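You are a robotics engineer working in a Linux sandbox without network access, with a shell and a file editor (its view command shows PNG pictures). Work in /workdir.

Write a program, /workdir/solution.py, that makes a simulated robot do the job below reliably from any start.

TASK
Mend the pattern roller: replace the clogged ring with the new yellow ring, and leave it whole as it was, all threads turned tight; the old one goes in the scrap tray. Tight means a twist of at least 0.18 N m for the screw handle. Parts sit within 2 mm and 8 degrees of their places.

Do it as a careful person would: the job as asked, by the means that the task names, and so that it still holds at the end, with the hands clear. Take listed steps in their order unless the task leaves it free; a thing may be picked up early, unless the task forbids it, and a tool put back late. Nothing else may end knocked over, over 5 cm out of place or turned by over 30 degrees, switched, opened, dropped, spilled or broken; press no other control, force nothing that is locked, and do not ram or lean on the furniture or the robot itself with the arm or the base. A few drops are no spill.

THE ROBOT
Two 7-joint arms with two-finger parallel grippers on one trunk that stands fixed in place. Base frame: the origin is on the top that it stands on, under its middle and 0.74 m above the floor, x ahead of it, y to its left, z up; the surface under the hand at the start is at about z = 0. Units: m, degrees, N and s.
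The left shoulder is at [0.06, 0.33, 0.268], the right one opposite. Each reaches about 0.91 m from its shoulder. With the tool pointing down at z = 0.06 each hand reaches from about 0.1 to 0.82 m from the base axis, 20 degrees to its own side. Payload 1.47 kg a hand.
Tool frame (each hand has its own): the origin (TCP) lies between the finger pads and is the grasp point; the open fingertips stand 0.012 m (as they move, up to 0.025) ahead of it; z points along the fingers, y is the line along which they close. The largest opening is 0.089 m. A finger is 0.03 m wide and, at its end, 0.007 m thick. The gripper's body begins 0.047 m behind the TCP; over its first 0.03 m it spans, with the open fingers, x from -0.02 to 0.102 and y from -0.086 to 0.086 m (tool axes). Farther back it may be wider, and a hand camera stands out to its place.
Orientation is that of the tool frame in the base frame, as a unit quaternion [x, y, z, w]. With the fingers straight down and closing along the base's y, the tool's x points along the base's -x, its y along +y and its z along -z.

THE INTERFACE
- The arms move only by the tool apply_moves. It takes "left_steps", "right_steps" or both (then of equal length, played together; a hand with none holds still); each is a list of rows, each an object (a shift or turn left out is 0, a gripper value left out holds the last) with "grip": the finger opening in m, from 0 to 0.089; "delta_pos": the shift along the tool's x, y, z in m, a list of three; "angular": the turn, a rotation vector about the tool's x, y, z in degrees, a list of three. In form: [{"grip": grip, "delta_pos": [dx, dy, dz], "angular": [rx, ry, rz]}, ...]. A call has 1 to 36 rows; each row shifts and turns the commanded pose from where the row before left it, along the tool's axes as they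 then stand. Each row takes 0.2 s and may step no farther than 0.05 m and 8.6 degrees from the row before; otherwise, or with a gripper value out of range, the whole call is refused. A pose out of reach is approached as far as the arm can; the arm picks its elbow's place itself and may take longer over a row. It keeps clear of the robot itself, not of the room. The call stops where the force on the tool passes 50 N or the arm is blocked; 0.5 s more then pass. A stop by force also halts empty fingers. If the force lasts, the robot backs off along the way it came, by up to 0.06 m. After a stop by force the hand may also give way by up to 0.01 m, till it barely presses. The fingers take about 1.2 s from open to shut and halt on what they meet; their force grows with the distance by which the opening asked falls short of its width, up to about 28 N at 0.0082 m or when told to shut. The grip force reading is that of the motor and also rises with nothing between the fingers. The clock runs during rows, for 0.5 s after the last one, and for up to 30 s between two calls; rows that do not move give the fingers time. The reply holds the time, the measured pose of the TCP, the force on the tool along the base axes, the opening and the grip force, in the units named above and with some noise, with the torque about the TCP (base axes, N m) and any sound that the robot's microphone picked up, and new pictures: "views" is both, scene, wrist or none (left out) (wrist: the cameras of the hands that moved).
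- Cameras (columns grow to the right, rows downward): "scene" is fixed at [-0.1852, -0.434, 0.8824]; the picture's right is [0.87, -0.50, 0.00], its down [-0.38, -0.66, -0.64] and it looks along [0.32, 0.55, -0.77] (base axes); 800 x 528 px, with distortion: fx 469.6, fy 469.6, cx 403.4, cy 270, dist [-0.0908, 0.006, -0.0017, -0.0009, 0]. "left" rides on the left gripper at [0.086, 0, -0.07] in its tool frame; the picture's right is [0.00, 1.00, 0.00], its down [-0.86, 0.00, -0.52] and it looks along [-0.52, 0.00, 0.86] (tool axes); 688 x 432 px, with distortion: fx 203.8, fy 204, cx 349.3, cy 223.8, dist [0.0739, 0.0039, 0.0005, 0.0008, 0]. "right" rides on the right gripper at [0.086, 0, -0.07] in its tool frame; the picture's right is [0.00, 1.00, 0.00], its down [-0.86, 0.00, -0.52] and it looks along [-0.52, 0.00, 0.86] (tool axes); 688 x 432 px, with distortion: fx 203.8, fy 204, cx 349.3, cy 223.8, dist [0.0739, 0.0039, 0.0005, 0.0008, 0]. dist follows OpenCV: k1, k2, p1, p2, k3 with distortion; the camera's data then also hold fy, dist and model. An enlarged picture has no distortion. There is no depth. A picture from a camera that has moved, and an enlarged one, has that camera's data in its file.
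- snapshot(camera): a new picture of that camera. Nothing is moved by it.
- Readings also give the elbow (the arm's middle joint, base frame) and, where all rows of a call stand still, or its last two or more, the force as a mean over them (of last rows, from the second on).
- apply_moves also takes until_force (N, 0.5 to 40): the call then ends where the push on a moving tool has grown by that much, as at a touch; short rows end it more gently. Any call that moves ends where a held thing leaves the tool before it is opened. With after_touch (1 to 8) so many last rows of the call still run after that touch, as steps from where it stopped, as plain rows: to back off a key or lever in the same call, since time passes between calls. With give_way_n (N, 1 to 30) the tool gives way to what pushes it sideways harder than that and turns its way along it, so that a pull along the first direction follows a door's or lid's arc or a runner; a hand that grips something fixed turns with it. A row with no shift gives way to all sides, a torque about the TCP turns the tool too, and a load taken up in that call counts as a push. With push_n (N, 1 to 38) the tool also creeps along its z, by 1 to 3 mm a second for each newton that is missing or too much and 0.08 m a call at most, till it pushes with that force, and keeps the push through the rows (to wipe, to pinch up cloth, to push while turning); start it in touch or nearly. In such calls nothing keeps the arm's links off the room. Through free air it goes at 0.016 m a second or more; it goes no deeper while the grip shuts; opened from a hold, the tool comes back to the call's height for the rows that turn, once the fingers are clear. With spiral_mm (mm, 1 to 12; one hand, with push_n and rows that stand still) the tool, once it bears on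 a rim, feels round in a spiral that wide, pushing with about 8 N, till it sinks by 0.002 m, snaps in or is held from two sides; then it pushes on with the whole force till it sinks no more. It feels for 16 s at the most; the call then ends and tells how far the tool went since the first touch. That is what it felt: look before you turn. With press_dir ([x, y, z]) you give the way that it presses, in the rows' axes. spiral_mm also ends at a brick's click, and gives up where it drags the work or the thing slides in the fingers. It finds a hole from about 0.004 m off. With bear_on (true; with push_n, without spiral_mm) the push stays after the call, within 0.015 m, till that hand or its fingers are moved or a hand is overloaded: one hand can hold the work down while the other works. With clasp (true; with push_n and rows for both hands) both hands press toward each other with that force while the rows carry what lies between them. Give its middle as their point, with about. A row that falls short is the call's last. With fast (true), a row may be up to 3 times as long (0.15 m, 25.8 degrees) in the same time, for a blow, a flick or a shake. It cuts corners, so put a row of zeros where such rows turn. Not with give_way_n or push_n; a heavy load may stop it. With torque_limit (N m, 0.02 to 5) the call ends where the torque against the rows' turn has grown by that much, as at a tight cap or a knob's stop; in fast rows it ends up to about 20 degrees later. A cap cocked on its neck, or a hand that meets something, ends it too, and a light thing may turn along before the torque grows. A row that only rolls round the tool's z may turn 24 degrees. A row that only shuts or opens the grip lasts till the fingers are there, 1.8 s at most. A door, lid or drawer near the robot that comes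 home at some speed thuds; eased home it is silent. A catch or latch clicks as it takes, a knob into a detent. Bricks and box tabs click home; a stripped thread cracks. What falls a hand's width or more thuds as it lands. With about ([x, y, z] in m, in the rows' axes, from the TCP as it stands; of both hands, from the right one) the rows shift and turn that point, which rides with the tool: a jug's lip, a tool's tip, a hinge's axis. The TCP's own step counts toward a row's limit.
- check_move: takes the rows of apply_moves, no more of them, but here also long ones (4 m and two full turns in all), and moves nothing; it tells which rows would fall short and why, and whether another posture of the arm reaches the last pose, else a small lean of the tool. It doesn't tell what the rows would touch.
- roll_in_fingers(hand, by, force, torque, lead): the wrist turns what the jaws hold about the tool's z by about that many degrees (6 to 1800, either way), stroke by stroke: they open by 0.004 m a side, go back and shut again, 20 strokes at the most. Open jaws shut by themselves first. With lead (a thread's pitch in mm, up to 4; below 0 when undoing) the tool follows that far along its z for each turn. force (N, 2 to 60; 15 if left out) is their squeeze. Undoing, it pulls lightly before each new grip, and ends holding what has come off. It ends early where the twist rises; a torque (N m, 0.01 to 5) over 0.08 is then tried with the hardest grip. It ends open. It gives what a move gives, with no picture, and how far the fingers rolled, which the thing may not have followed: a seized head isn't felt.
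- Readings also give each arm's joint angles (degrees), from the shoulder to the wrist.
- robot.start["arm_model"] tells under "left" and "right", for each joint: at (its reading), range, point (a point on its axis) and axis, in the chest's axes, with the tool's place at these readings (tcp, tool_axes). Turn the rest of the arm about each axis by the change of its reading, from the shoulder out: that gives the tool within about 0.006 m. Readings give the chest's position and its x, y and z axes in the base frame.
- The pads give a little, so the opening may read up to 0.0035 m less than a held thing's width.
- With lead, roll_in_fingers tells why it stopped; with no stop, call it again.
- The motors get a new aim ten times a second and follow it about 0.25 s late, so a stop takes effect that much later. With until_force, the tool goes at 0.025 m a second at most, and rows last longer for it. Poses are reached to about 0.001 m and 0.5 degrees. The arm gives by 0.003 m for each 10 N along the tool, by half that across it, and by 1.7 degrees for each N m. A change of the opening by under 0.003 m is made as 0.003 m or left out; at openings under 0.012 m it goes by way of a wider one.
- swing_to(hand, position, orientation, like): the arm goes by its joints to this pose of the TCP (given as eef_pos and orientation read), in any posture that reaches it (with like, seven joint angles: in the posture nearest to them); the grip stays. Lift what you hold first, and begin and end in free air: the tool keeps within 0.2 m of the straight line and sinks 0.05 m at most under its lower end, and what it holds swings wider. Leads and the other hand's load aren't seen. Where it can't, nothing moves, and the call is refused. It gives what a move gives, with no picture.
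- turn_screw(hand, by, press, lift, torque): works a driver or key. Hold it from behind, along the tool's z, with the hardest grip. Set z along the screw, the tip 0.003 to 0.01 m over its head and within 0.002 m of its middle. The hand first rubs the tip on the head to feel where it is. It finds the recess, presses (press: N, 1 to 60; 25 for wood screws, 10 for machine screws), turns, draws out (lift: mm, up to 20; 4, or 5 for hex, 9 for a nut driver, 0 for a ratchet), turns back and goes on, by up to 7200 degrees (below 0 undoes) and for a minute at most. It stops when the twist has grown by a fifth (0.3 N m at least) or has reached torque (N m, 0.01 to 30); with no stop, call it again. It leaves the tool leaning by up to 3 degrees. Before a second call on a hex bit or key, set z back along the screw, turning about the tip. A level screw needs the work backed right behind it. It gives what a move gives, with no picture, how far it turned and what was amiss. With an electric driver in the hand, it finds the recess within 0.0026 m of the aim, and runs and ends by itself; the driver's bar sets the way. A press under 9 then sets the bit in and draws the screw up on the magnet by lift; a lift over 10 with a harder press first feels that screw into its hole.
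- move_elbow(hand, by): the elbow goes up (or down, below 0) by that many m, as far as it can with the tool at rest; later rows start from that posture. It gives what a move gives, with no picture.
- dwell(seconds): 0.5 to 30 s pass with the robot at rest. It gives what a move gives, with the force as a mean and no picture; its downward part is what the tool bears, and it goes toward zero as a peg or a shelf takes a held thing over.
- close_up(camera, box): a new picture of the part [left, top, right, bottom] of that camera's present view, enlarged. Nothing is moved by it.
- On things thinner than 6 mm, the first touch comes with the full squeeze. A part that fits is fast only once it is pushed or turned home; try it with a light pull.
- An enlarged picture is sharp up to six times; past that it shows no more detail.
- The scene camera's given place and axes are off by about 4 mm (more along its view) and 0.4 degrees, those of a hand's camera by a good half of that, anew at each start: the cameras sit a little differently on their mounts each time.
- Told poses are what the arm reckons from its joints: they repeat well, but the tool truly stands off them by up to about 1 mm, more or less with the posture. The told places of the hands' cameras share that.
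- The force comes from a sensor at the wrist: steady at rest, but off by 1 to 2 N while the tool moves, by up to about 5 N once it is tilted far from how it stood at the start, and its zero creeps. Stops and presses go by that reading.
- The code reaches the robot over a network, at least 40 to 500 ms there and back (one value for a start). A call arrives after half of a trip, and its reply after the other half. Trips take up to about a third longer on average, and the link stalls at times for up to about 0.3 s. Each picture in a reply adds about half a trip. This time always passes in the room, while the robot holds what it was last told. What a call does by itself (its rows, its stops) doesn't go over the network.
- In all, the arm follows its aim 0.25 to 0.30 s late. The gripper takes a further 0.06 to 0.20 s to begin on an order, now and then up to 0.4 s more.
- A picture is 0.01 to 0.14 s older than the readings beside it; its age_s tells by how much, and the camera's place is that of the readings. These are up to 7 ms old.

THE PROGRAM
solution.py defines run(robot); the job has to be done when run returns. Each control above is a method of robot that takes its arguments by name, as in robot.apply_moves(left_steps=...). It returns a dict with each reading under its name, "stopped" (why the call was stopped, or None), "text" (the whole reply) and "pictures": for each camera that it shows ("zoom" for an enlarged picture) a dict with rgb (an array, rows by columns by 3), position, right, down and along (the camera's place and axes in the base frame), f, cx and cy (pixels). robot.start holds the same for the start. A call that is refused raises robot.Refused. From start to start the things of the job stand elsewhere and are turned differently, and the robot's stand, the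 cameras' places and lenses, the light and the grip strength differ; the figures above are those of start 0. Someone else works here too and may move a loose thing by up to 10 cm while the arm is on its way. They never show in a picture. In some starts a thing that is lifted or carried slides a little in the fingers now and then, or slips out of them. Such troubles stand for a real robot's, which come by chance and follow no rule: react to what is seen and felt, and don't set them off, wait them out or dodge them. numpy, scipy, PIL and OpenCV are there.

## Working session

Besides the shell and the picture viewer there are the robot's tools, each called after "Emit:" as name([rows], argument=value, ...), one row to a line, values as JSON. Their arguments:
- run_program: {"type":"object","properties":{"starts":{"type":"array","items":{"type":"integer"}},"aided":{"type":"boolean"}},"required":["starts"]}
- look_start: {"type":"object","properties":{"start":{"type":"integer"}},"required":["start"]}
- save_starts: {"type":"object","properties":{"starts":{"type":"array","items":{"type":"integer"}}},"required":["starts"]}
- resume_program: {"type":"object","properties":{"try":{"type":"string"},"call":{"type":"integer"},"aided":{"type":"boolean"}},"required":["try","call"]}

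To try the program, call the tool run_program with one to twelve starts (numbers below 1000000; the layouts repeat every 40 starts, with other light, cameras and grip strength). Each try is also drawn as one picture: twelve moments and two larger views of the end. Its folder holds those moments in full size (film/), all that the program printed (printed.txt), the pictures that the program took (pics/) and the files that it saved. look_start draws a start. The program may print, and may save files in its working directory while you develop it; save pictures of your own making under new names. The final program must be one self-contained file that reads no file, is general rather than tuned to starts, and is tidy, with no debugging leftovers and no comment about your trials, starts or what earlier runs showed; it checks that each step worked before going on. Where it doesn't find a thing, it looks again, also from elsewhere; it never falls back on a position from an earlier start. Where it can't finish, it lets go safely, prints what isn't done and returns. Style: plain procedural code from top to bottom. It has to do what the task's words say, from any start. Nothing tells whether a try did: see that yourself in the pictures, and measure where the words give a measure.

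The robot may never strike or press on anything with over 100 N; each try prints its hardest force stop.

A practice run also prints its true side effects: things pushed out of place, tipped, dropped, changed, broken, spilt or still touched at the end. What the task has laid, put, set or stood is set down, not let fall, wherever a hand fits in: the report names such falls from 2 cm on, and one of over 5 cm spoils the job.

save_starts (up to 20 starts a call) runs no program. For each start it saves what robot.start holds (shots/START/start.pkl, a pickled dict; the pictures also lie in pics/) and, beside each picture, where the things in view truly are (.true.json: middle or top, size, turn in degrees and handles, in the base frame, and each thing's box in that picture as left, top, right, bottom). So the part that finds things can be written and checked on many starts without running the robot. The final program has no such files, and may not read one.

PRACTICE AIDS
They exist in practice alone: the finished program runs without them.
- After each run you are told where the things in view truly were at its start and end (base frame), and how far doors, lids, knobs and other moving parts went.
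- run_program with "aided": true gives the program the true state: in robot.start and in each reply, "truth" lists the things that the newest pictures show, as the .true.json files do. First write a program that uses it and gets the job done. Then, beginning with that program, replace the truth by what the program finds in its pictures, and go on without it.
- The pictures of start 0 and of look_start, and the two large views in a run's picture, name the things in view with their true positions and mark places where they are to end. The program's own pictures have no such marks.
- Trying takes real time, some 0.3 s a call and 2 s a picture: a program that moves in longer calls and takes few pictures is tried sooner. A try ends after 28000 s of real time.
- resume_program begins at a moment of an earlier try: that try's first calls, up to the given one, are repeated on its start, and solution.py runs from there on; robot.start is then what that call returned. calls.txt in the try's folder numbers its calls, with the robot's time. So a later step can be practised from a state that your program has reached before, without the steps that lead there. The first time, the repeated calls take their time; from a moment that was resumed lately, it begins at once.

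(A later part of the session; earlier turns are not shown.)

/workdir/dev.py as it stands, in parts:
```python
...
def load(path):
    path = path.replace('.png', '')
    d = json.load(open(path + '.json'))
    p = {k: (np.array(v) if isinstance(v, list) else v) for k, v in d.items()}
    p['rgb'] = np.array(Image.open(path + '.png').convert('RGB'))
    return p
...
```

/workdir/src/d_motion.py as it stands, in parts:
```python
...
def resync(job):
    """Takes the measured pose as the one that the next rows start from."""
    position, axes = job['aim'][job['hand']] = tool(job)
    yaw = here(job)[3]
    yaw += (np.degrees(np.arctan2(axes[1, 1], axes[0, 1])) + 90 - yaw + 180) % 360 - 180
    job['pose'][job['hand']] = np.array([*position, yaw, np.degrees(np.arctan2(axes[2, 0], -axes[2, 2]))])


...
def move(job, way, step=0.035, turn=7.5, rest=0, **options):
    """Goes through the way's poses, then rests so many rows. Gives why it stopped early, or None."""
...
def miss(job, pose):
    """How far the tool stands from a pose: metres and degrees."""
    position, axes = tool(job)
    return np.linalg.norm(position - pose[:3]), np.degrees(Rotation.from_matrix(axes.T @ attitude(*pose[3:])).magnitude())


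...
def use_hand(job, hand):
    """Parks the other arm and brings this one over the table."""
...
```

```bash
cd /workdir && cat src/e_job.py; cat dev.py t_fit.py mont.py
```

```text
# ---------------------------------------------------------------- looking closely

def corrected(job, picture):
    """A hand camera's picture, with the camera at its measured place."""
    view = dict(picture)
    view['position'] = picture['position'] + tool(job)[1] @ job['mount'][job['hand']]
    return view


def close_look(job, point, half):
    """An enlarged picture of what lies within half of a point."""
    position, axes = tool(job)
    lens, (start_position, start_axes) = job['robot'].start['pictures'][job['hand']], job['first'][job['hand']]
    then = start_position + start_axes @ axes.T @ (point - position)
    (u, v), (rows, columns) = project(lens, then), lens['rgb'].shape[:2]
    high = np.clip(half * lens['f'] / ((then - lens['position']) @ lens['along']), rows / 12, rows / 2)
    wide = high * columns / rows
    u, v = np.clip(u, wide, columns - wide), np.clip(v, high, rows - high)
    box = [int(round(edge)) for edge in (u - wide, v - high, u + wide, v + high)]
    return corrected(job, job['robot'].close_up(camera=job['hand'], box=box)['pictures']['zoom'])


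def calibrate(job):
    """Looks at the handle from four sides, which gives its axis and yaw and the camera's true place."""
    foot, yaw, reach, swing_by = job['axis'] + PARTS['handle']['seat'] * UP, 0.0, 0.016, 45
    equations, values, yaws = [], [], []
    for view_yaw, tilt, height in ((170, 0, 0.255), (110, DEEP_TILT, 0.265), (80, 0, 0.255), (-10, 0, 0.255)):
        pose = np.array([*foot[:2], height, view_yaw * job['side'], tilt])
        way = route(job, pose)
        if way is None:
            continue
        follow(job, way)
        rest_load(job)
        view = close_look(job, foot + 0.025 * UP, 0.05)
        _, seen, axes = fit(view, 'roller', foot, turned(UP, yaw), np.eye(3)[:2] * reach, UP, swing_by)
        score, seen, axes = fit(view, 'roller', seen, axes, np.eye(3) * [0.006, 0.006, 0.009], UP, 6)
        print('cal', round(score, 2), np.round(seen, 4))
        if score < 0.25:
            continue
        foot, yaw = np.array([*seen[:2], foot[2]]), np.degrees(np.arctan2(axes[1, 0], axes[0, 0]))
        reach, swing_by = 0.012, 6
        ray = seen + 0.027 * UP - view['position']
        across = np.eye(3) - 0.8 * np.outer(ray, ray) / (ray @ ray)
        equations.append(across @ np.column_stack([np.eye(3)[:, :2], -tool(job)[1]]))
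        values.append(across @ (seen - foot[2] * UP))
        yaws.append(yaw)
    if len(yaws) < 3:
        raise Trouble('the handle could not be made out')
    solution = np.linalg.lstsq(np.vstack(equations), np.hstack(values), rcond=None)[0]
    print('calibrated', np.round(solution, 4), np.round((np.vstack(equations) @ solution - np.hstack(values)) * 1000, 1), yaws)
    job['axis'] = np.array([*solution[:2], 0])
    job['mount'][job['hand']] = job['mount'][job['hand']] + solution[2:]
    return float(np.median(yaws))


def measure(job, name, foot, reach):
    """The foot and yaw of an upright part that should stand near foot, or None."""
    part = PARTS[name]
    view = close_look(job, foot + part['height'] * 0.6 * UP, part['height'] / 2 + 0.022 + reach)
    score, foot, axes = fit(view, part['form'], foot, np.eye(3), np.eye(3)[:2] * reach, UP, 45 * (name == 'handle'))
    print('measure', name, round(score, 2), np.round(foot, 4))
    if score < 0.25:
        return None
    return foot, np.degrees(np.arctan2(axes[1, 0], axes[0, 0]))


def measure_load(job):
    """Finds where the held part sits in the fingers; gives its lean in degrees, or None if unclear."""
    name, offset = job['held']
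    position, axes = tool(job)
    foot, upright = position + axes @ offset, turned(UP, here(job)[3])
    view = close_look(job, foot + PARTS[name]['height'] * 0.7 * UP, 0.042)
    shifts = [0.012 * upright[:, 0], 0.0015 * upright[:, 1], 0.012 * UP]
    score, foot, part_axes = fit(view, PARTS[name]['form'], foot, upright, shifts, upright[:, 1], 15)
    lean = np.degrees(np.arcsin(part_axes[:, 2] @ upright[:, 0]))
    print('load', name, round(score, 2), np.round((axes.T @ (foot - position) - offset) * 1000, 1), round(lean, 1))
    if score < 0.25:
        return None
    return lean


# ---------------------------------------------------------------- handling the parts

def opening_for(name):
    return PARTS[name]['width'] + 0.016


def close_on(job, name, foot):
    """Shuts the fingers on a part at foot; gives whether they hold it."""
    width = set_jaws(job, 0.0)
    print('closed', name, width, reading(job, 'force'))
    if not -0.0065 < width - PARTS[name]['width'] < 0.0025:
        set_jaws(job, opening_for(name))
        return False
    position, axes = tool(job)
    job['held'] = name, axes.T @ (foot - position)
    return True


def let_go(job, rise):
    """Opens the fingers and lifts them off the part."""
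    name, job['held'] = job['held'][0], None
    set_jaws(job, opening_for(name))
    move(job, [raised(here(job), rise)], step=0.02)


def load_pose(job, foot, yaw):
    """The pose that brings the held part's foot to this place."""
    tilt = job['tilt']
    return np.array([*(foot - attitude(yaw, tilt) @ job['held'][1]), yaw, tilt])


def yaws_near(job, yaw, every=15):
    """The yaws within the wrist's range, nearest first."""
    yaws = [y for y in yaw + np.arange(-360, 361, every) if -60 <= y * job['side'] <= 225]
    return sorted(yaws, key=lambda y: abs(y - yaw))


def go_to_spindle(job, pose_at, yaws, hover):
    """Goes to hover over the spindle, at the first yaw at which the hand can go down to pose_at(yaw)."""
    for yaw in yaws:
        low = pose_at(yaw)
        top = raised(low, hover - low[2])
        if clearance(job, between(top, [low], 0.02, 1), 0.064, ['roller']) > 0.008:
            way = route(job, top, [low])
            if way is not None:
                return follow(job, way)
    raise Trouble('the hand cannot get to the spindle')


def spindle_yaws(job, tilt):
    return yaws_near(job, (110 if tilt else 150) * job['side'])


def pull_off(job, name):
    """Draws the top part of the stack off the spindle; gives whether it is then in the hand."""
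    part = PARTS[name]
    foot = job['axis'] + part['seat'] * UP
    tilt = job['tilt'] = DEEP_TILT if part['seat'] < 0.1 else 0.0
    set_jaws(job, opening_for(name))
    go_to_spindle(job, lambda yaw: grasp_pose(name, foot, yaw, tilt), spindle_yaws(job, tilt), 0.222)
    measure(job, name, foot, 0.003)
    low = grasp_pose(name, foot, here(job)[3], tilt)
    settle(job, raised(low, 0.222 - low[2]))
    if move(job, [low], step=0.01, rest=2, until_force=8) or not close_on(job, name, foot):
        raise Trouble('the fingers did not get onto the ' + name)
    stopped = move(job, [raised(low, SPINDLE_TOP + 0.02 - part['seat'])], step=0.008, until_force=12)
    print('pulled', stopped)
    if not still_held(job):
        return False
    job['stack'].remove(name)
    return True


def free_spots(job):
    """Places of bare table within the arm's reach, the roomy and near ones first."""
    spots = np.array([[x, y, 0.0] for x in np.arange(0.06, 0.41, 0.015) for y in np.arange(-0.42, 0.43, 0.015)])
    reach = np.linalg.norm(spots[:, :2] - [0.06, -0.33 * job['side']], axis=1)
    room = np.minimum(room_gap(job, spots + 0.005 * UP), bare_radius(job, spots))
    cost = np.linalg.norm(spots - job['axis'], axis=1) - 12 * np.minimum(room, 0.06)
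    return [spots[i] for i in np.argsort(cost) if room[i] > 0.036 and 0.235 < reach[i] < 0.55]


def lower_onto(job, low):
    """Sets the held part down at about this pose and lets go; gives whether it stood there."""
    move(job, [raised(low, 0.014)], step=0.02)
    touched = still_held(job) and move(job, [raised(low, -0.008)], step=0.004, until_force=3)
    if job['held'] is None or not still_held(job):
        return False
    print('set down', np.round((here(job) - low)[:3] * 1000, 1), bool(touched))
    let_go(job, 0.05)
    return True


def set_aside(job, fits=None):
    """Stands the held part on a free spot of the table; gives whether it got there."""
    name = job['held'][0]
    tried = []
    for spot in free_spots(job):
        if any(np.linalg.norm(spot - other) < 0.04 for other in tried) or (fits and not fits(spot)):
            continue
        for yaw in yaws_near(job, 150 * job['side'], 30):
            low = load_pose(job, spot, yaw)
            if clearance(job, [low, raised(low, 0.05)], opening_for(name)) < 0.012:
                continue
            way = route(job, raised(low, 0.05), [low])
            if way is None:
                tried.append(spot)
                break
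            if not (follow(job, way) and lower_onto(job, low)):
                return False
            job['loose'][name] = spot
            job['yaw'][name] = yaw
            return True
    raise Trouble('there is no free spot for the ' + name)


def table_grasps(job, name, foot, tilt):
    """The grasps of a part on the table that keep clear of the room, the roomy ones first."""
    grasps = []
    for yaw in yaws_near(job, job['yaw'].get(name, 135 * job['side']), 90 if name == 'handle' else 15):
        low = grasp_pose(name, foot, yaw, tilt)
        gap = clearance(job, [raised(low, z) for z in (0, 0.025, 0.05, 0.1)], opening_for(name), [name])
        if gap > 0.003:
            grasps.append((-min(gap, 0.012), len(grasps), low))
    return [low for _, _, low in sorted(grasps)]


def pick_up(job, name, tilts):
    """Takes a part from the table, with the first of these tilts that works; gives whether it is in the hand."""
    set_jaws(job, opening_for(name))
    for tilt in tilts:
        for low in table_grasps(job, name, job['loose'][name], tilt):
            way = route(job, raised(low, 0.05), [low])
            if way is None:
                continue
            follow(job, way)
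            found = measure(job, name, job['loose'][name], 0.012)
            if found is None:
                return False
            foot, yaw = found
            yaw = low[3] + (yaw - low[3] + 45) % 90 - 45 if name == 'handle' else low[3]
            low = grasp_pose(name, foot, yaw, tilt)
            settle(job, raised(low, 0.03))
            if move(job, [low], step=0.006, rest=2, until_force=6) or not close_on(job, name, foot):
                move(job, [raised(here(job), 0.05)], step=0.02)
                return False
            job['tilt'] = tilt
            del job['loose'][name]
            move(job, [raised(low, 0.04)], step=0.015)
            return still_held(job)
    raise Trouble('the ' + name + ' is out of reach')


def thread_on(job, name):
    """Lowers the held part onto the spindle; gives whether it went down to its place."""
    seat = job['axis'] + (PARTS[name]['seat'] + 0.007 * (name == 'handle')) * UP
    over = SPINDLE_TOP + 0.02 - seat[2]
    yaws = yaws_near(job, 180 * job['side'], 90) if name == 'handle' else spindle_yaws(job, job['tilt'])
    if not go_to_spindle(job, lambda yaw: load_pose(job, seat, yaw), yaws, load_pose(job, seat, 0)[2] + over):
        return False
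    measure_load(job)
    low = load_pose(job, seat, here(job)[3])
    settle(job, raised(low, over - 0.014))
    stopped = move(job, [raised(low, -0.003)], step=0.004, until_force=5)
    print('threaded', name, np.round((here(job) - low)[:3] * 1000, 1), bool(stopped), rest_load(job))
    return still_held(job)


def scrap(job):
    """Sets the held ring down in the tray; gives whether it got there."""
    x, y, yaw = job['tray']
    for shift in (0, 0.012, 0.02):
        spot = np.array([x, y, 0.004]) + shift * bearing(45 * job['side'])
        for yaw in yaws_near(job, 165 * job['side']):
            low = load_pose(job, spot, yaw)
            if clearance(job, [low, raised(low, 0.05)], 0.064, ['tray']) < 0.008:
                continue
            way = route(job, raised(low, 0.06), [low])
            if way is not None:
                if not follow(job, way):
                    return False
                job['robot'].snapshot(camera=job['hand'])
                return lower_onto(job, low)
    raise Trouble('the tray is out of reach')


def roll(job, by, turn=22.0, **options):
    """Turns the hand about the spindle, counter-clockwise from above, following the thread."""
    return move(job, [here(job) + [0, 0, PITCH * by / 360, by, 0]], turn=turn, **options)


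def unscrew(job, handle_yaw):
    foot = job['axis'] + PARTS['handle']['seat'] * UP
    first = handle_yaw + 90 * np.round((90 * job['side'] - 90 - handle_yaw) / 90)
    job['tilt'] = 0.0
    set_jaws(job, 0.04)
    for stroke in range(15):
        low = grasp_pose('handle', foot + min(0.007, stroke * PITCH / 2) * UP, first, 0)
        if stroke == 0:
            follow(job, route(job, raised(low, 0.05), [low]))
            settle(job, raised(low, 0.045))
        else:
            set_jaws(job, 0.04)
            move(job, [here(job) - [0, 0, 0, 180, 0]], turn=22)
        move(job, [low], step=0.01, rest=1)
        close_on(job, 'handle', foot + min(0.007, stroke * PITCH / 2) * UP)
        if stroke == 0:
            for _ in range(8):
                roll(job, 1.0)
                print('  breakaway', rest_load(job))
            roll(job, 172)
        else:
            roll(job, 180)
        print('stroke', stroke, reading(job, 'force'), reading(job, 'ft_torque'), reading(job, 'width'))
    move(job, [raised(here(job), 0.028)], step=0.004, until_force=8)
    job['stack'].remove('handle')
    return still_held(job)


def screw_tight(job):
    first = here(job)[3]
    for stroke in range(16):
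        if stroke:
            set_jaws(job, 0.04)
            move(job, [here(job) + [0, 0, 0, 180, 0]], turn=22, rest=1)
            set_jaws(job, 0.0)
        stopped = roll(job, -180, turn=22 if stroke < 8 else 3.0, torque_limit=0.1)
        print('in', stroke, stopped, here(job), rest_load(job), reading(job, 'width'), TRUE(job, 'screw handle'))
        if stopped:
            break
    for _ in range(40):
        roll(job, -2.0)
        force, torque = rest_load(job)
        print('  tighten', here(job)[3], force, torque, reading(job, 'width'), TRUE(job, 'screw handle'))
        if abs(torque[2]) > 0.3:
            break
    let_go(job, 0.07)


def run(robot):
    job = dict(robot=robot, read=dict(robot.start), aim={}, pose={}, first={}, mount={}, parked=set(), held=None,
               loose={}, yaw={}, stack=[name for name in PARTS if name != 'yellow ring'])
    for job['hand'], job['side'] in (('left', -1), ('right', 1)):
        job['pose'][job['hand']] = np.array([0, 0, 0, 180.0 * job['side'], 0])
        job['mount'][job['hand']] = np.zeros(3)
        job['first'][job['hand']] = tool(job)
        resync(job)
    use_hand(job, 'right')
    survey(job)
    if job['axis'][1] < 0:
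        use_hand(job, 'left')
    handle_yaw = calibrate(job)

    def recover(name):
        print('RECOVER', name, job['read']['clock'], job['read']['stopped'])
        job['robot'].snapshot(camera=job['hand'])
        call(job, 'dwell', seconds=2)
        set_jaws(job, 0.088)
        follow(job, route(job, np.array([0.16, 0, 0.33, 180 * job['side'], 0])))
        print([t for t in job['robot'].snapshot(camera=job['hand'])['truth'] if 'ring' in t['name'] or 'spacer' in t['name'] or 'handle' in t['name']])
        raise Trouble('slip')
    (unscrew(job, handle_yaw) and measure_load(job) is not None and set_aside(job)) or recover('handle')
    for name in ('red ring', 'upper spacer', 'blue ring', 'lower spacer'):
        (pull_off(job, name) and (measure_load(job), set_aside(job))[1]) or recover(name)
    (pull_off(job, 'clogged ring') and (measure_load(job), scrap(job))[1]) or recover('clogged ring')
    for name in ('yellow ring', 'lower spacer', 'blue ring', 'upper spacer', 'red ring', 'handle'):
        pick_up(job, name, [DEEP_TILT, 0] if name == 'yellow ring' else [0]) or recover(name)
        if name == 'yellow ring' and job['tilt'] == 0:
            set_aside(job, lambda spot: len(table_grasps(job, name, spot, DEEP_TILT)) > 6) or recover(name)
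            pick_up(job, name, [DEEP_TILT]) or recover(name)
        thread_on(job, name) or recover(name)
        job['stack'].append(name)
        if name != 'handle':
            let_go(job, 0.222 - here(job)[2])
            measure(job, name, job['axis'] + PARTS[name]['seat'] * UP, 0.003)
    screw_tight(job)
import json, numpy as np, cv2
from PIL import Image
def load(path):
    path = path.replace('.png', '')
    d = json.load(open(path + '.json'))
    p = {k: (np.array(v) if isinstance(v, list) else v) for k, v in d.items()}
    p['rgb'] = np.array(Image.open(path + '.png').convert('RGB'))
    return p
def proj(p, X):
    d = np.asarray(X) - p['position']
    z = np.maximum(d @ p['along'], 1e-3)
    x, y = d @ p['right'] / z, d @ p['down'] / z
    k = p.get('dist', np.zeros(5)); r2 = x * x + y * y
    s = 1 + k[0] * r2 + k[1] * r2 * r2
    return np.stack([p['cx'] + p['f'] * (x * s + 2 * k[2] * x * y + k[3] * (r2 + 2 * x * x)), p['cy'] + p.get('fy', p['f']) * (y * s + k[2] * (r2 + 2 * y * y) + 2 * k[3] * x * y)], -1)
def rect(p, c, half, res):
    g = np.arange(-half, half, res)
    X = np.stack([c[0] - g[:, None] + 0 * g[None], c[1] - g[None] + 0 * g[:, None], np.full((len(g), len(g)), c[2])], -1)
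    uv = proj(p, X).astype(np.float32)
    return cv2.remap(p['rgb'], uv[..., 0], uv[..., 1], cv2.INTER_CUBIC)
import sys,time; sys.path.insert(0,'/workdir')
from dev import *
exec(open('/workdir/src/a_head.py').read()+open('/workdir/src/b_fit.py').read())
np.set_printoptions(precision=2, suppress=True)
def draw(v,form,foot,axes):
    e=outline(form); e=e[in_sight(form,e[:,:3],(v['position']-foot)@axes)]
    im=v['rgb'].copy()
    for u in project(v,foot+e[:,:3]@axes.T): cv2.circle(im,(int(u[0]*16),int(u[1]*16)),16,(0,255,0),-1,cv2.LINE_AA,4)
    return im
if __name__=='__main__':
  P='/workdir/runs/010_start1/pics/'
  items=[('254','ring',(0.22,-0.24,0)),('294','ring',(0.22,-0.15,0)),('274','spacer',(0.3,-0.2,0)),('233','handle',(0.3,-0.301,0)),('258','spacer',(0.13,0.14,0.134)),('321','ring',(0.13,0.14,0.089)),('../../005_start1/pics/006','roller',(0.13,0.14,0.161)),('../../005_start1/pics/010','roller',(0.13,0.14,0.161)),
  ('245','ring',(0.13,0.14,0.194)),('266','spacer',(0.129,0.14,0.1945)),('286','ring',(0.13,0.14,0.194)),('306','spacer',(0.13,0.14,0.1935)),('328','ring',(0.13,0.138,0.189)),('226','handle',(0.13,0.138,0.19))]
  out=[]
  for f,form,c in items:
    v=load(P+f+'_zoom'); c=np.array(c); t=time.time()
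    s,foot,ax=fit(v,form,c,np.eye(3),np.eye(3)[:2]*0.012,UP,45 if form in('handle','roller') else 0)
    t=time.time()-t
    s3,foot3,ax3=fit(v,form,foot,ax,np.eye(3)*0.006,v['right'],9)
    print(f[-3:],form,round(s,2),(foot-c)*1000,np.degrees(Rotation.from_matrix(ax).as_rotvec()),round(t,2),'| free',round(s3,2),(foot3-c)*1000,np.degrees(Rotation.from_matrix(ax3).as_rotvec()))
    out.append(cv2.resize(draw(v,form,foot3,ax3),(480,302),interpolation=cv2.INTER_AREA))
  out+=[out[0]*0]*(-len(out)%4)
  Image.fromarray(np.vstack([np.hstack(out[i:i+4]) for i in range(0,len(out),4)])).save('/workdir/v/a.png')
import sys
from PIL import Image, ImageDraw
out, cols, w = sys.argv[1], int(sys.argv[2]), int(sys.argv[3])
fs = sys.argv[4:]
ims = [Image.open(f).convert('RGB') for f in fs]
h = int(w * ims[0].height / ims[0].width)
W = Image.new('RGB', (cols * w, h * ((len(ims) + cols - 1) // cols)))
for i, (f, im) in enumerate(zip(fs, ims)):
    s = min(w / im.width, h / im.height)
    im = im.resize((int(im.width * s), int(im.height * s)), Image.LANCZOS)
    ImageDraw.Draw(im).text((4, 4), '/'.join(f.replace('/pics','').split('/')[-2:]), fill=(0, 255, 255))
    W.paste(im, ((i % cols) * w, (i // cols) * h))
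W.save(out)
```

```bash
cd /workdir && ls runs runs/011_start1 runs/011_start1/pics | head -100; cat t_dim.py; python -c "
import json
d=json.load(open('shots/1/pics/000_scene.true.json'))
print(json.dumps(d)[:3000])"; ls shots/1/pics
```

```text
runs:
002_start1
004_start12
004_start18
005_start1
006_start1
007_start1
008_start1
009_start1
010_start1
011_start1
011_start2

runs/011_start1:
calls.txt
film
film.png
pics
printed.txt
solution.py

runs/011_start1/pics:
000_left.json
000_left.png
000_right.json
000_right.png
000_scene.json
000_scene.png
007_right.json
007_right.png
011_right.json
011_right.png
014_right.json
014_right.png
018_right.json
018_right.png
023_zoom.json
023_zoom.png
028_zoom.json
028_zoom.png
033_zoom.json
033_zoom.png
038_zoom.json
038_zoom.png
159_zoom.json
159_zoom.png
170_zoom.json
170_zoom.png
179_zoom.json
179_zoom.png
191_zoom.json
191_zoom.png
200_zoom.json
200_zoom.png
211_zoom.json
211_zoom.png
220_zoom.json
220_zoom.png
230_zoom.json
230_zoom.png
239_zoom.json
239_zoom.png
250_zoom.json
250_zoom.png
259_zoom.json
259_zoom.png
262_right.json
262_right.png
271_zoom.json
271_zoom.png
281_zoom.json
281_zoom.png
291_zoom.json
291_zoom.png
295_zoom.json
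295_zoom.png
306_zoom.json
306_zoom.png
315_zoom.json
315_zoom.png
319_zoom.json
319_zoom.png
329_zoom.json
329_zoom.png
336_zoom.json
336_zoom.png
340_zoom.json
340_zoom.png
350_zoom.json
350_zoom.png
360_zoom.json
360_zoom.png
364_zoom.json
364_zoom.png
375_zoom.json
375_zoom.png
384_zoom.json
384_zoom.png
388_zoom.json
388_zoom.png
from t_fit import *
import glob
def tool_axes(v):
    y=v['right']; a=v['along']; d=v['down']
    x=-0.5162*a-0.8565*d; z=0.8565*a-0.5162*d
    return np.column_stack([x,y,z])
run='runs/011_start1/pics/'; e=np.array([0.0016,0.0003,-0.0054]); ax=np.array([0.1306,0.1395,0])
fs=sorted(glob.glob(run+'*_zoom.png'))
sel=[(0,0.215),(1,0.215),(5,0.161),(7,0.143),(9,0.134),(11,0.116),(13,0.107),(17,0.107)]
out=[]
for i,z in sel:
    v=load(fs[i]); v['position']=v['position']+tool_axes(v)@e
    im=rect(v,ax+[0,0,z],0.03,0.000125).copy()
    for r in ([12] if z>0.2 else []): cv2.rectangle(im,(240-r*8,240-r*8),(240+r*8,240+r*8),(0,255,0),1)
    for r in ([] if z>0.2 else [5.7,16] if z in(0.143,0.116) else [5.7,22]):
        for a in range(0,360,12): cv2.circle(im,(int(240+r*8*np.cos(np.radians(a))),int(240+r*8*np.sin(np.radians(a)))),1,(0,255,0),-1)
    out.append(im)
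Image.fromarray(np.vstack([np.hstack(out[:4]),np.hstack(out[4:])])).save('/workdir/v/a.png')
{"time_s": 0.0, "things": [{"name": "green ring", "centre": [0.13, 0.14, 0.071], "size": [0.048, 0.048, 0.018], "yaw": -90.0, "tilt": 0, "foot_top_z": [0.062, 0.08], "box": [386, 293, 409, 308]}, {"name": "yellow ring", "centre": [0.232, 0.086, 0.009], "size": [0.048, 0.048, 0.018], "yaw": 98.0, "tilt": 0, "foot_top_z": [0.0, 0.018], "box": [439, 306, 462, 325]}, {"name": "spacer", "centre": [0.13, 0.14, 0.111], "size": [0.032, 0.032, 0.009], "yaw": -90.0, "tilt": 0, "foot_top_z": [0.107, 0.116], "box": [390, 284, 405, 287]}, {"name": "blue ring", "centre": [0.13, 0.14, 0.125], "size": [0.048, 0.048, 0.018], "yaw": -90.0, "tilt": 0, "foot_top_z": [0.116, 0.134], "box": [385, 271, 409, 286]}, {"name": "spacer", "centre": [0.13, 0.14, 0.138], "size": [0.032, 0.032, 0.009], "yaw": -90.0, "tilt": 0, "foot_top_z": [0.134, 0.143], "box": [390, 273, 405, 276]}, {"name": "red ring", "centre": [0.13, 0.14, 0.152], "size": [0.048, 0.048, 0.018], "yaw": -90.0, "tilt": 0, "foot_top_z": [0.143, 0.161], "box": [385, 257, 409, 274]}, {"name": "screw handle", "centre": [0.13, 0.14, 0.188], "size": [0.036, 0.036, 0.054], "yaw": -90.0, "tilt": 0, "foot_top_z": [0.161, 0.215], "box": [389, 234, 407, 266]}, {"name": "clogged ring", "centre": [0.13, 0.14, 0.098], "size": [0.048, 0.048, 0.018], "yaw": -90.0, "tilt": 0, "foot_top_z": [0.089, 0.107], "box": [385, 281, 409, 297]}, {"name": "scrap", "top": [0.08, -0.16, 0.004], "size": [0.114, 0.094], "yaw": -90.0}, {"name": "pattern roller leaflet", "centre": [0.415, 0.185, 0.133], "size": [0.42, 0.193, 0.265], "yaw": -102.0, "tilt": 0, "foot_top_z": [0.0, 0.265], "box": [402, 132, 566, 326]}, {"name": "triangular tile", "centre": [0.152, 0.631, 0.006],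 "size": [0.025, 0.022, 0.011], "yaw": -70.0, "tilt": 0, "foot_top_z": [0.0, 0.011], "box": [276, 230, 286, 238]}, {"name": "arched tile", "centre": [0.15, 0.7, 0.006], "size": [0.024, 0.018, 0.011], "yaw": -110.0, "tilt": 0, "foot_top_z": [0.0, 0.011], "box": [263, 221, 271, 228]}, {"name": "roller spindle", "centre": [0.13, 0.14, 0.091], "size": [0.036, 0.036, 0.166], "yaw": -90.0, "tilt": 0, "foot_top_z": [0.008, 0.174], "box": [390, 306, 405, 314]}, {"name": "oval tile", "centre": [0.07, 0.63, 0.006], "size": [0.027, 0.017, 0.011], "yaw": -120.0, "tilt": 0, "foot_top_z": [0.0, 0.011], "box": [251, 240, 258, 248]}]}
000_left.json
000_left.png
000_left.true.json
000_right.json
000_right.png
000_right.true.json
000_scene.json
000_scene.png
000_scene.true.json
```

View /workdir/start0/pics/000_scene.png

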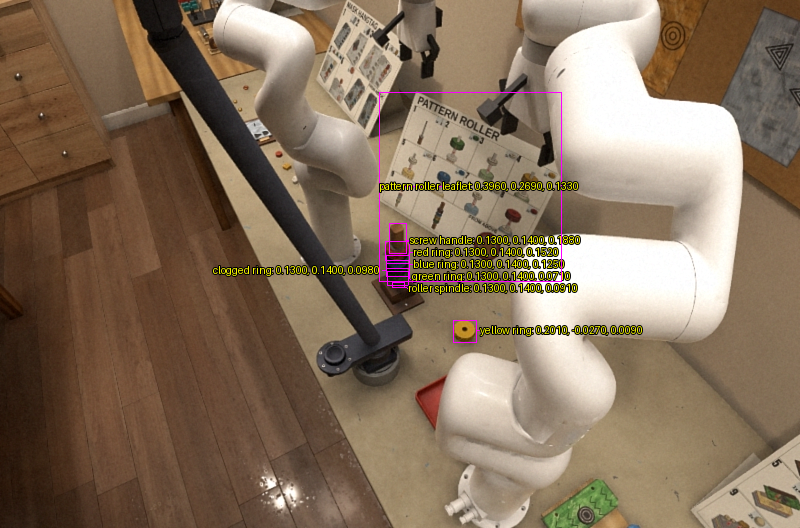

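```bash
cd /workdir && cat > t_lay.py <<'E'
import json,glob,numpy as np
L={}
for s in range(40):
    T={}
    for f in glob.glob(f'shots/{s}/pics/*.true.json'):
        for t in json.load(open(f))['things']:
            k=t['name']
            if k=='spacer': k+=str(t['centre'][2])
            T[k]=t
    L[s]=T
if __name__=='__main__':
  for s,T in L.items():
    g=lambda n,k='centre': tuple(T[n][k][:2]) if n in T else None
    z=lambda n: T[n]['centre'][2] if n in T else None
    lf=T.get('pattern roller leaflet')
    near=[(n,t['centre'][:2]) for n,t in T.items() if 'centre' in t and abs(t['centre'][1])<0.5 and not any(w in n for w in('ring','spacer','handle','spindle','roller leaflet'))]
    print(s,g('screw handle'),T['screw handle']['yaw'] if 'screw handle' in T else None,[z(n) for n in('green ring','clogged ring','blue ring','red ring')],'Y',g('yellow ring'),'T',g('scrap','top'),T['scrap']['yaw'] if 'scrap' in T else None,'L',(lf['centre'][:2],lf['yaw']) if lf else None,near)
E
python t_lay.py; python mont.py v/a.png 2 688 runs/011_start1/pics/0{07,11,14,18}_right.png
```

```text
0 (0.13, 0.14) -90.0 [0.071, 0.098, 0.125, 0.152] Y (0.201, -0.027) T None None L ([0.396, 0.269], -71.0) []
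1 (0.13, 0.14) -90.0 [0.071, 0.098, 0.125, 0.152] Y (0.232, 0.086) T (0.08, -0.16) -90.0 L ([0.415, 0.185], -102.0) []
2 (0.18, 0.04) -90.0 [0.071, 0.098, 0.125, 0.152] Y (0.249, 0.125) T (0.271, -0.12) 113.0 L ([0.49, -0.043], -93.0) [('scrap tray', [0.271, -0.12])]
3 (0.08, 0.09) -90.0 [0.071, 0.098, 0.125, 0.152] Y (0.149, -0.03) T (0.081, -0.144) 99.0 L ([0.321, 0.026], -83.0) []
4 (0.18, 0.14) -90.0 [0.071, 0.098, 0.125, 0.152] Y (0.245, 0.065) T (0.249, -0.068) -75.0 L ([0.467, 0.192], -81.0) [('scrap tray', [0.249, -0.068])]
5 (0.07, -0.14) 90.0 [0.071, 0.098, 0.125, 0.152] Y (0.15, -0.034) T (0.12, 0.16) 90.0 L None []
6 (0.13, 0.14) -90.0 [0.071, 0.098, 0.125, 0.152] Y (0.015, 0.148) T (0.08, -0.16) -90.0 L ([0.428, 0.185], -84.0) []
7 (0.13, 0.14) -90.0 [0.071, 0.098, 0.125, 0.152] Y (0.184, -0.102) T (0.08, -0.16) -90.0 L ([0.424, 0.135], -83.0) []
8 (0.13, 0.14) -90.0 [0.071, 0.098, 0.125, 0.152] Y (0.221, 0.148) T (0.08, -0.16) -90.0 L ([0.411, 0.228], -97.0) []
9 (0.13, 0.14) -90.0 [0.071, 0.098, 0.125, 0.152] Y (0.089, 0.014) T (0.08, -0.16) -90.0 L ([0.381, 0.123], -95.0) []
10 (0.08, 0.09) -90.0 [None, 0.098, 0.125, 0.152] Y (0.184, -0.015) T (0.136, -0.119) 180.0 L ([0.378, 0.077], -89.0) []
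11 (0.18, 0.14) -90.0 [0.071, 0.098, 0.125, 0.152] Y (0.188, -0.025) T (0.13, -0.16) -90.0 L ([0.433, 0.232], -72.0) []
12 (0.13, 0.14) -90.0 [0.071, 0.098, 0.125, 0.152] Y (0.237, -0.062) T (0.08, -0.16) -90.0 L ([0.431, 0.086], -90.0) []
13 (0.18, 0.09) -90.0 [0.071, 0.098, 0.125, 0.152] Y (0.29, -0.003) T (0.2, -0.123) -57.0 L ([0.45, -0.028], -89.0) [('scrap tray', [0.2, -0.123])]
14 (0.18, 0.09) -90.0 [0.071, 0.098, 0.125, 0.152] Y (0.091, -0.133) T (0.215, -0.162) 20.0 L ([0.49, 0.114], -94.0) [('scrap tray', [0.215, -0.162])]
15 (0.18, 0.09) -90.0 [0.071, 0.098, 0.125, 0.152] Y (0.278, 0.061) T (0.252, -0.095) 76.0 L ([0.477, -0.025], -99.0) [('scrap tray', [0.252, -0.095])]
16 (0.13, 0.14) -90.0 [0.071, 0.098, 0.125, 0.152] Y (0.162, 0.0) T (0.08, -0.16) -90.0 L ([0.37, 0.068], -96.0) []
17 (0.13, 0.14) -90.0 [0.071, 0.098, 0.125, 0.152] Y (0.125, 0.017) T (0.08, -0.16) -90.0 L ([0.376, 0.108], -90.0) []
18 (0.18, 0.09) -90.0 [0.071, 0.098, 0.125, 0.152] Y (0.011, 0.101) T (0.209, -0.021) 8.0 L ([0.466, 0.022], -91.0) [('scrap tray', [0.209, -0.021])]
19 (0.13, 0.09) -90.0 [0.071, 0.098, 0.125, 0.152] Y (0.224, 0.155) T (0.141, -0.175) -107.0 L ([0.416, 0.135], -82.0) []
20 (0.18, 0.09) -90.0 [0.071, 0.098, 0.125, 0.152] Y (0.293, 0.048) T (0.196, -0.134) 54.0 L ([0.464, 0.079], -96.0) [('scrap tray', [0.196, -0.134])]
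21 (0.18, 0.09) -90.0 [0.071, 0.098, 0.125, 0.152] Y (0.06, 0.115) T (0.202, -0.155) 102.0 L ([0.484, 0.089], -94.0) [('scrap tray', [0.202, -0.155])]
22 (0.13, 0.14) -90.0 [0.071, 0.098, 0.125, 0.152] Y (0.229, 0.0) T None None L ([0.451, 0.009], -92.0) []
23 (0.08, 0.09) -90.0 [0.071, 0.098, 0.125, 0.152] Y (0.146, -0.015) T (0.108, -0.145) 40.0 L ([0.312, 0.154], -91.0) [('green page', [0.12, -0.485])]
24 (0.13, 0.14) -90.0 [0.071, 0.098, 0.125, 0.152] Y (0.112, -0.041) T (0.08, -0.16) -90.0 L ([0.414, 0.075], -87.0) []
25 (0.18, 0.04) -90.0 [0.071, 0.098, 0.125, 0.152] Y (0.274, -0.081) T (0.222, -0.193) 17.0 L ([0.49, 0.086], -87.0) [('scrap tray', [0.222, -0.193])]
26 (0.13, 0.14) -90.0 [0.071, 0.098, 0.125, 0.152] Y (0.22, -0.025) T None None L ([0.452, 0.138], -86.0) []
27 (0.18, 0.09) -90.0 [0.071, 0.098, 0.125, 0.152] Y (0.252, -0.029) T (0.226, -0.163) -88.0 L ([0.448, 0.009], -103.0) [('scrap tray', [0.226, -0.163])]
28 (0.13, 0.14) -90.0 [0.071, 0.098, 0.125, 0.152] Y (0.184, -0.003) T (0.08, -0.16) -90.0 L ([0.435, 0.015], -85.0) []
29 (0.13, 0.04) -90.0 [0.071, 0.098, 0.125, 0.152] Y (0.233, -0.01) T (0.153, -0.172) 46.0 L ([0.405, 0.111], -85.0) []
30 (0.18, 0.04) -90.0 [0.071, 0.098, 0.125, 0.152] Y (0.226, 0.138) T (0.217, -0.123) 39.0 L ([0.446, -0.018], -100.0) [('scrap tray', [0.217, -0.123])]
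31 (0.18, 0.09) -90.0 [0.071, 0.098, 0.125, 0.152] Y (0.23, -0.036) T (0.24, -0.157) 145.0 L ([0.463, 0.192], -104.0) []
32 (0.18, 0.09) -90.0 [0.071, 0.098, 0.125, 0.152] Y (0.221, -0.052) T (0.205, -0.169) -180.0 L ([0.429, 0.213], -99.0) [('scrap tray', [0.205, -0.169])]
33 (0.18, 0.14) -90.0 [0.071, 0.098, 0.125, 0.152] Y (0.029, 0.13) T (0.13, -0.16) -90.0 L ([0.426, 0.025], -95.0) []
34 (0.18, 0.09) -90.0 [0.071, 0.098, 0.125, 0.152] Y (0.171, -0.026) T (0.217, -0.167) 133.0 L ([0.441, 0.181], -74.0) [('scrap tray', [0.217, -0.167])]
35 (0.13, 0.14) -90.0 [0.071, 0.098, 0.125, 0.152] Y (0.099, 0.005) T (0.08, -0.16) -90.0 L ([0.405, 0.101], -96.0) []
36 (0.18, 0.14) -90.0 [0.071, 0.098, 0.125, 0.152] Y (0.282, -0.027) T (0.13, -0.16) -90.0 L ([0.471, 0.061], -80.0) []
37 (0.13, 0.14) -90.0 [0.071, 0.098, 0.125, 0.152] Y (0.204, 0.006) T (0.08, -0.16) -90.0 L ([0.43, 0.131], -91.0) []
38 (0.13, 0.14) -90.0 [0.071, 0.098, 0.125, 0.152] Y (0.197, 0.222) T (0.08, -0.16) -90.0 L ([0.383, 0.064], -92.0) []
39 (0.13, 0.09) -90.0 [0.071, 0.098, 0.125, 0.152] Y (0.093, -0.03) T (0.155, -0.164) 140.0 L ([0.391, 0.187], -76.0) [('green page', [0.17, -0.485]), ('scrap tray', [0.155, -0.164])]
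```

View /workdir/v/a.png

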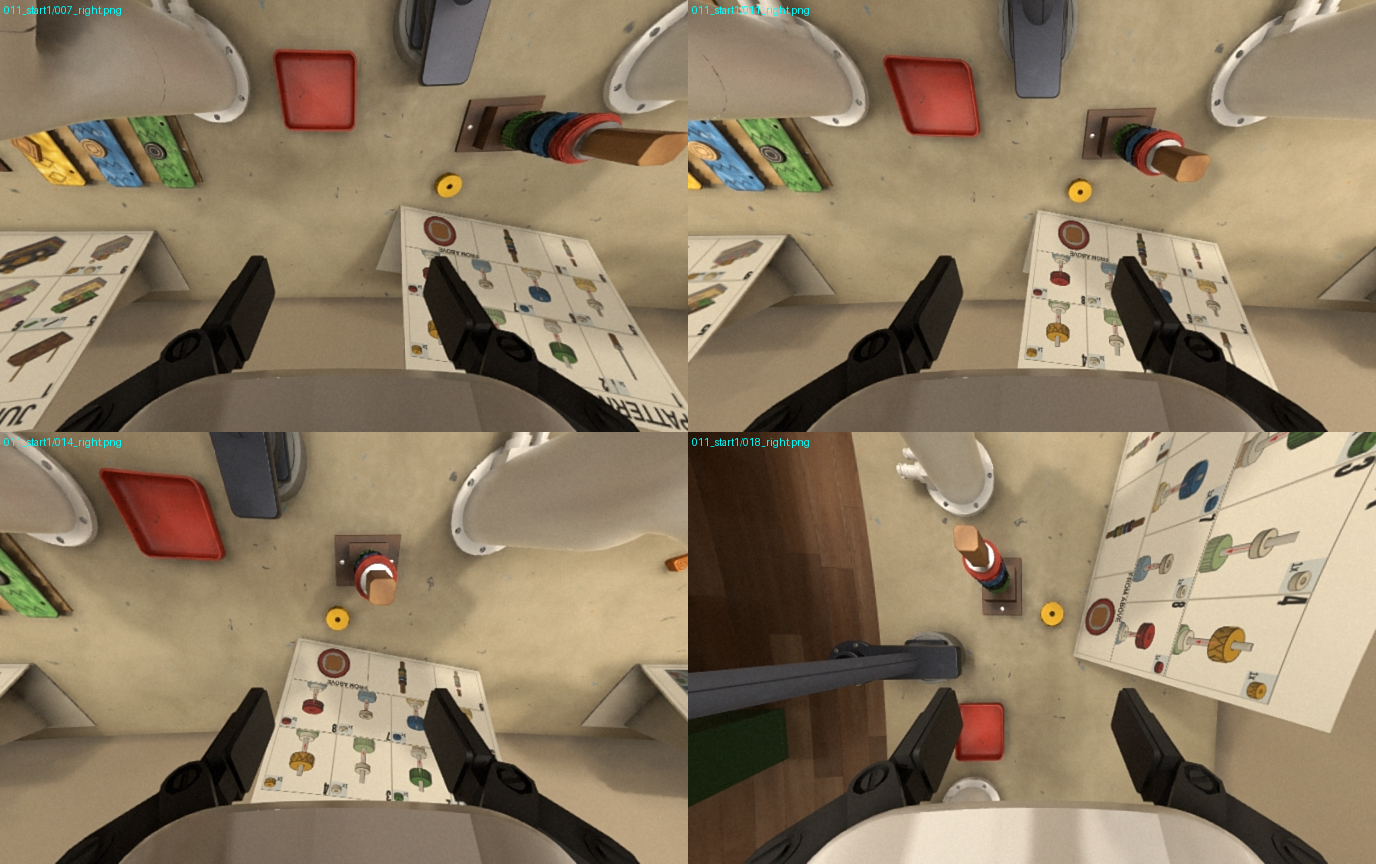

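```bash
cd /workdir && python mont.py v/a.png 5 380 $(for s in $(seq 0 39); do echo shots/$s/pics/000_right.png; done)
```

```text
(no output)
```

View /workdir/v/a.png

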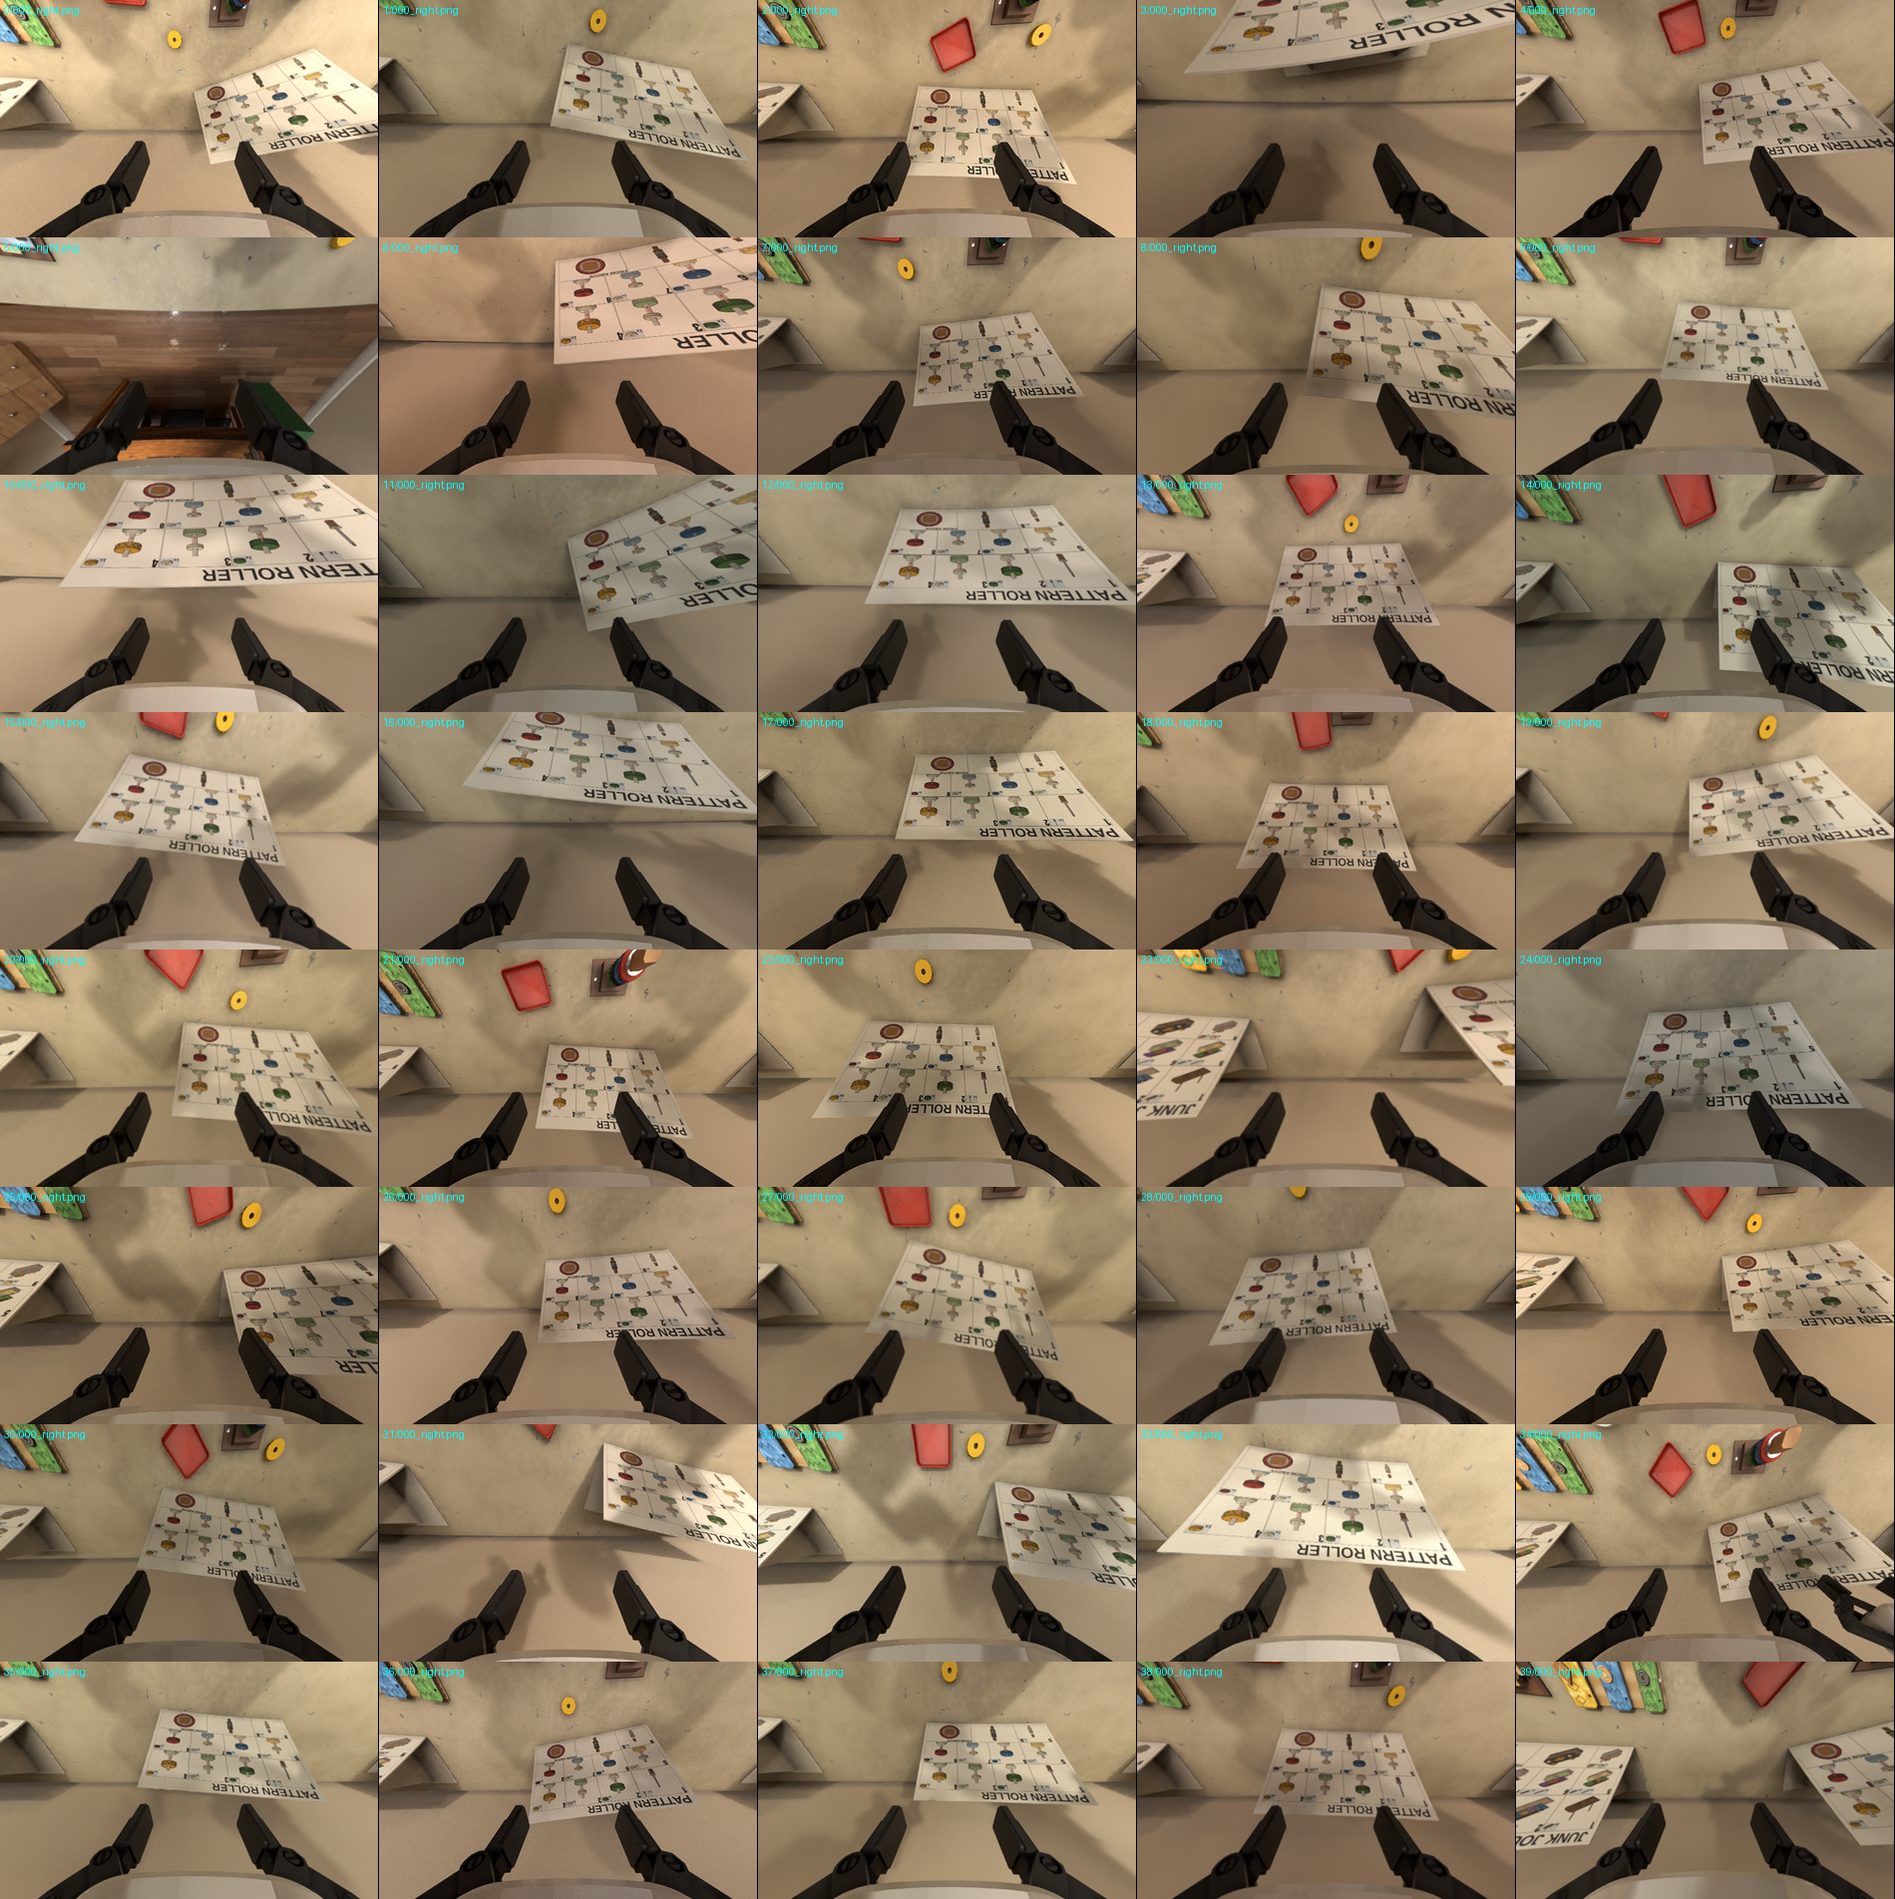

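```bash
cd /workdir && cp solution.py v/aided_draft.py && cat > src/x_collect.py <<'E'

LEAFLET_LEAN = np.radians(27)
def run(robot):
    import json
    job = dict(robot=robot, read=dict(robot.start), aim={}, pose={}, first={}, mount={}, parked=set(), held=None, loose={}, yaw={}, stack=[])
    for job['hand'], job['side'] in (('left', -1), ('right', 1)):
        job['pose'][job['hand']] = np.array([0, 0, 0, 180.0 * job['side'], 0])
        resync(job)
    use_hand(job, 'right')
    T = {}
    for y in (-0.12, -0.04, 0.04, 0.12):
        pose = np.array([0.17, y, 0.33, 180, 0], float)
        move(job, [pose], rest=3)
        for t in robot.snapshot(camera='right')['truth']:
            T[t['name']] = t
        if miss(job, pose)[0] > 0.002: print(y, miss(job, pose))
    json.dump(T, open('truth.json', 'w'))
E
cat src/a_head.py src/b_fit.py src/d_motion.py src/x_collect.py > solution.py
```

```text
(no output)
```

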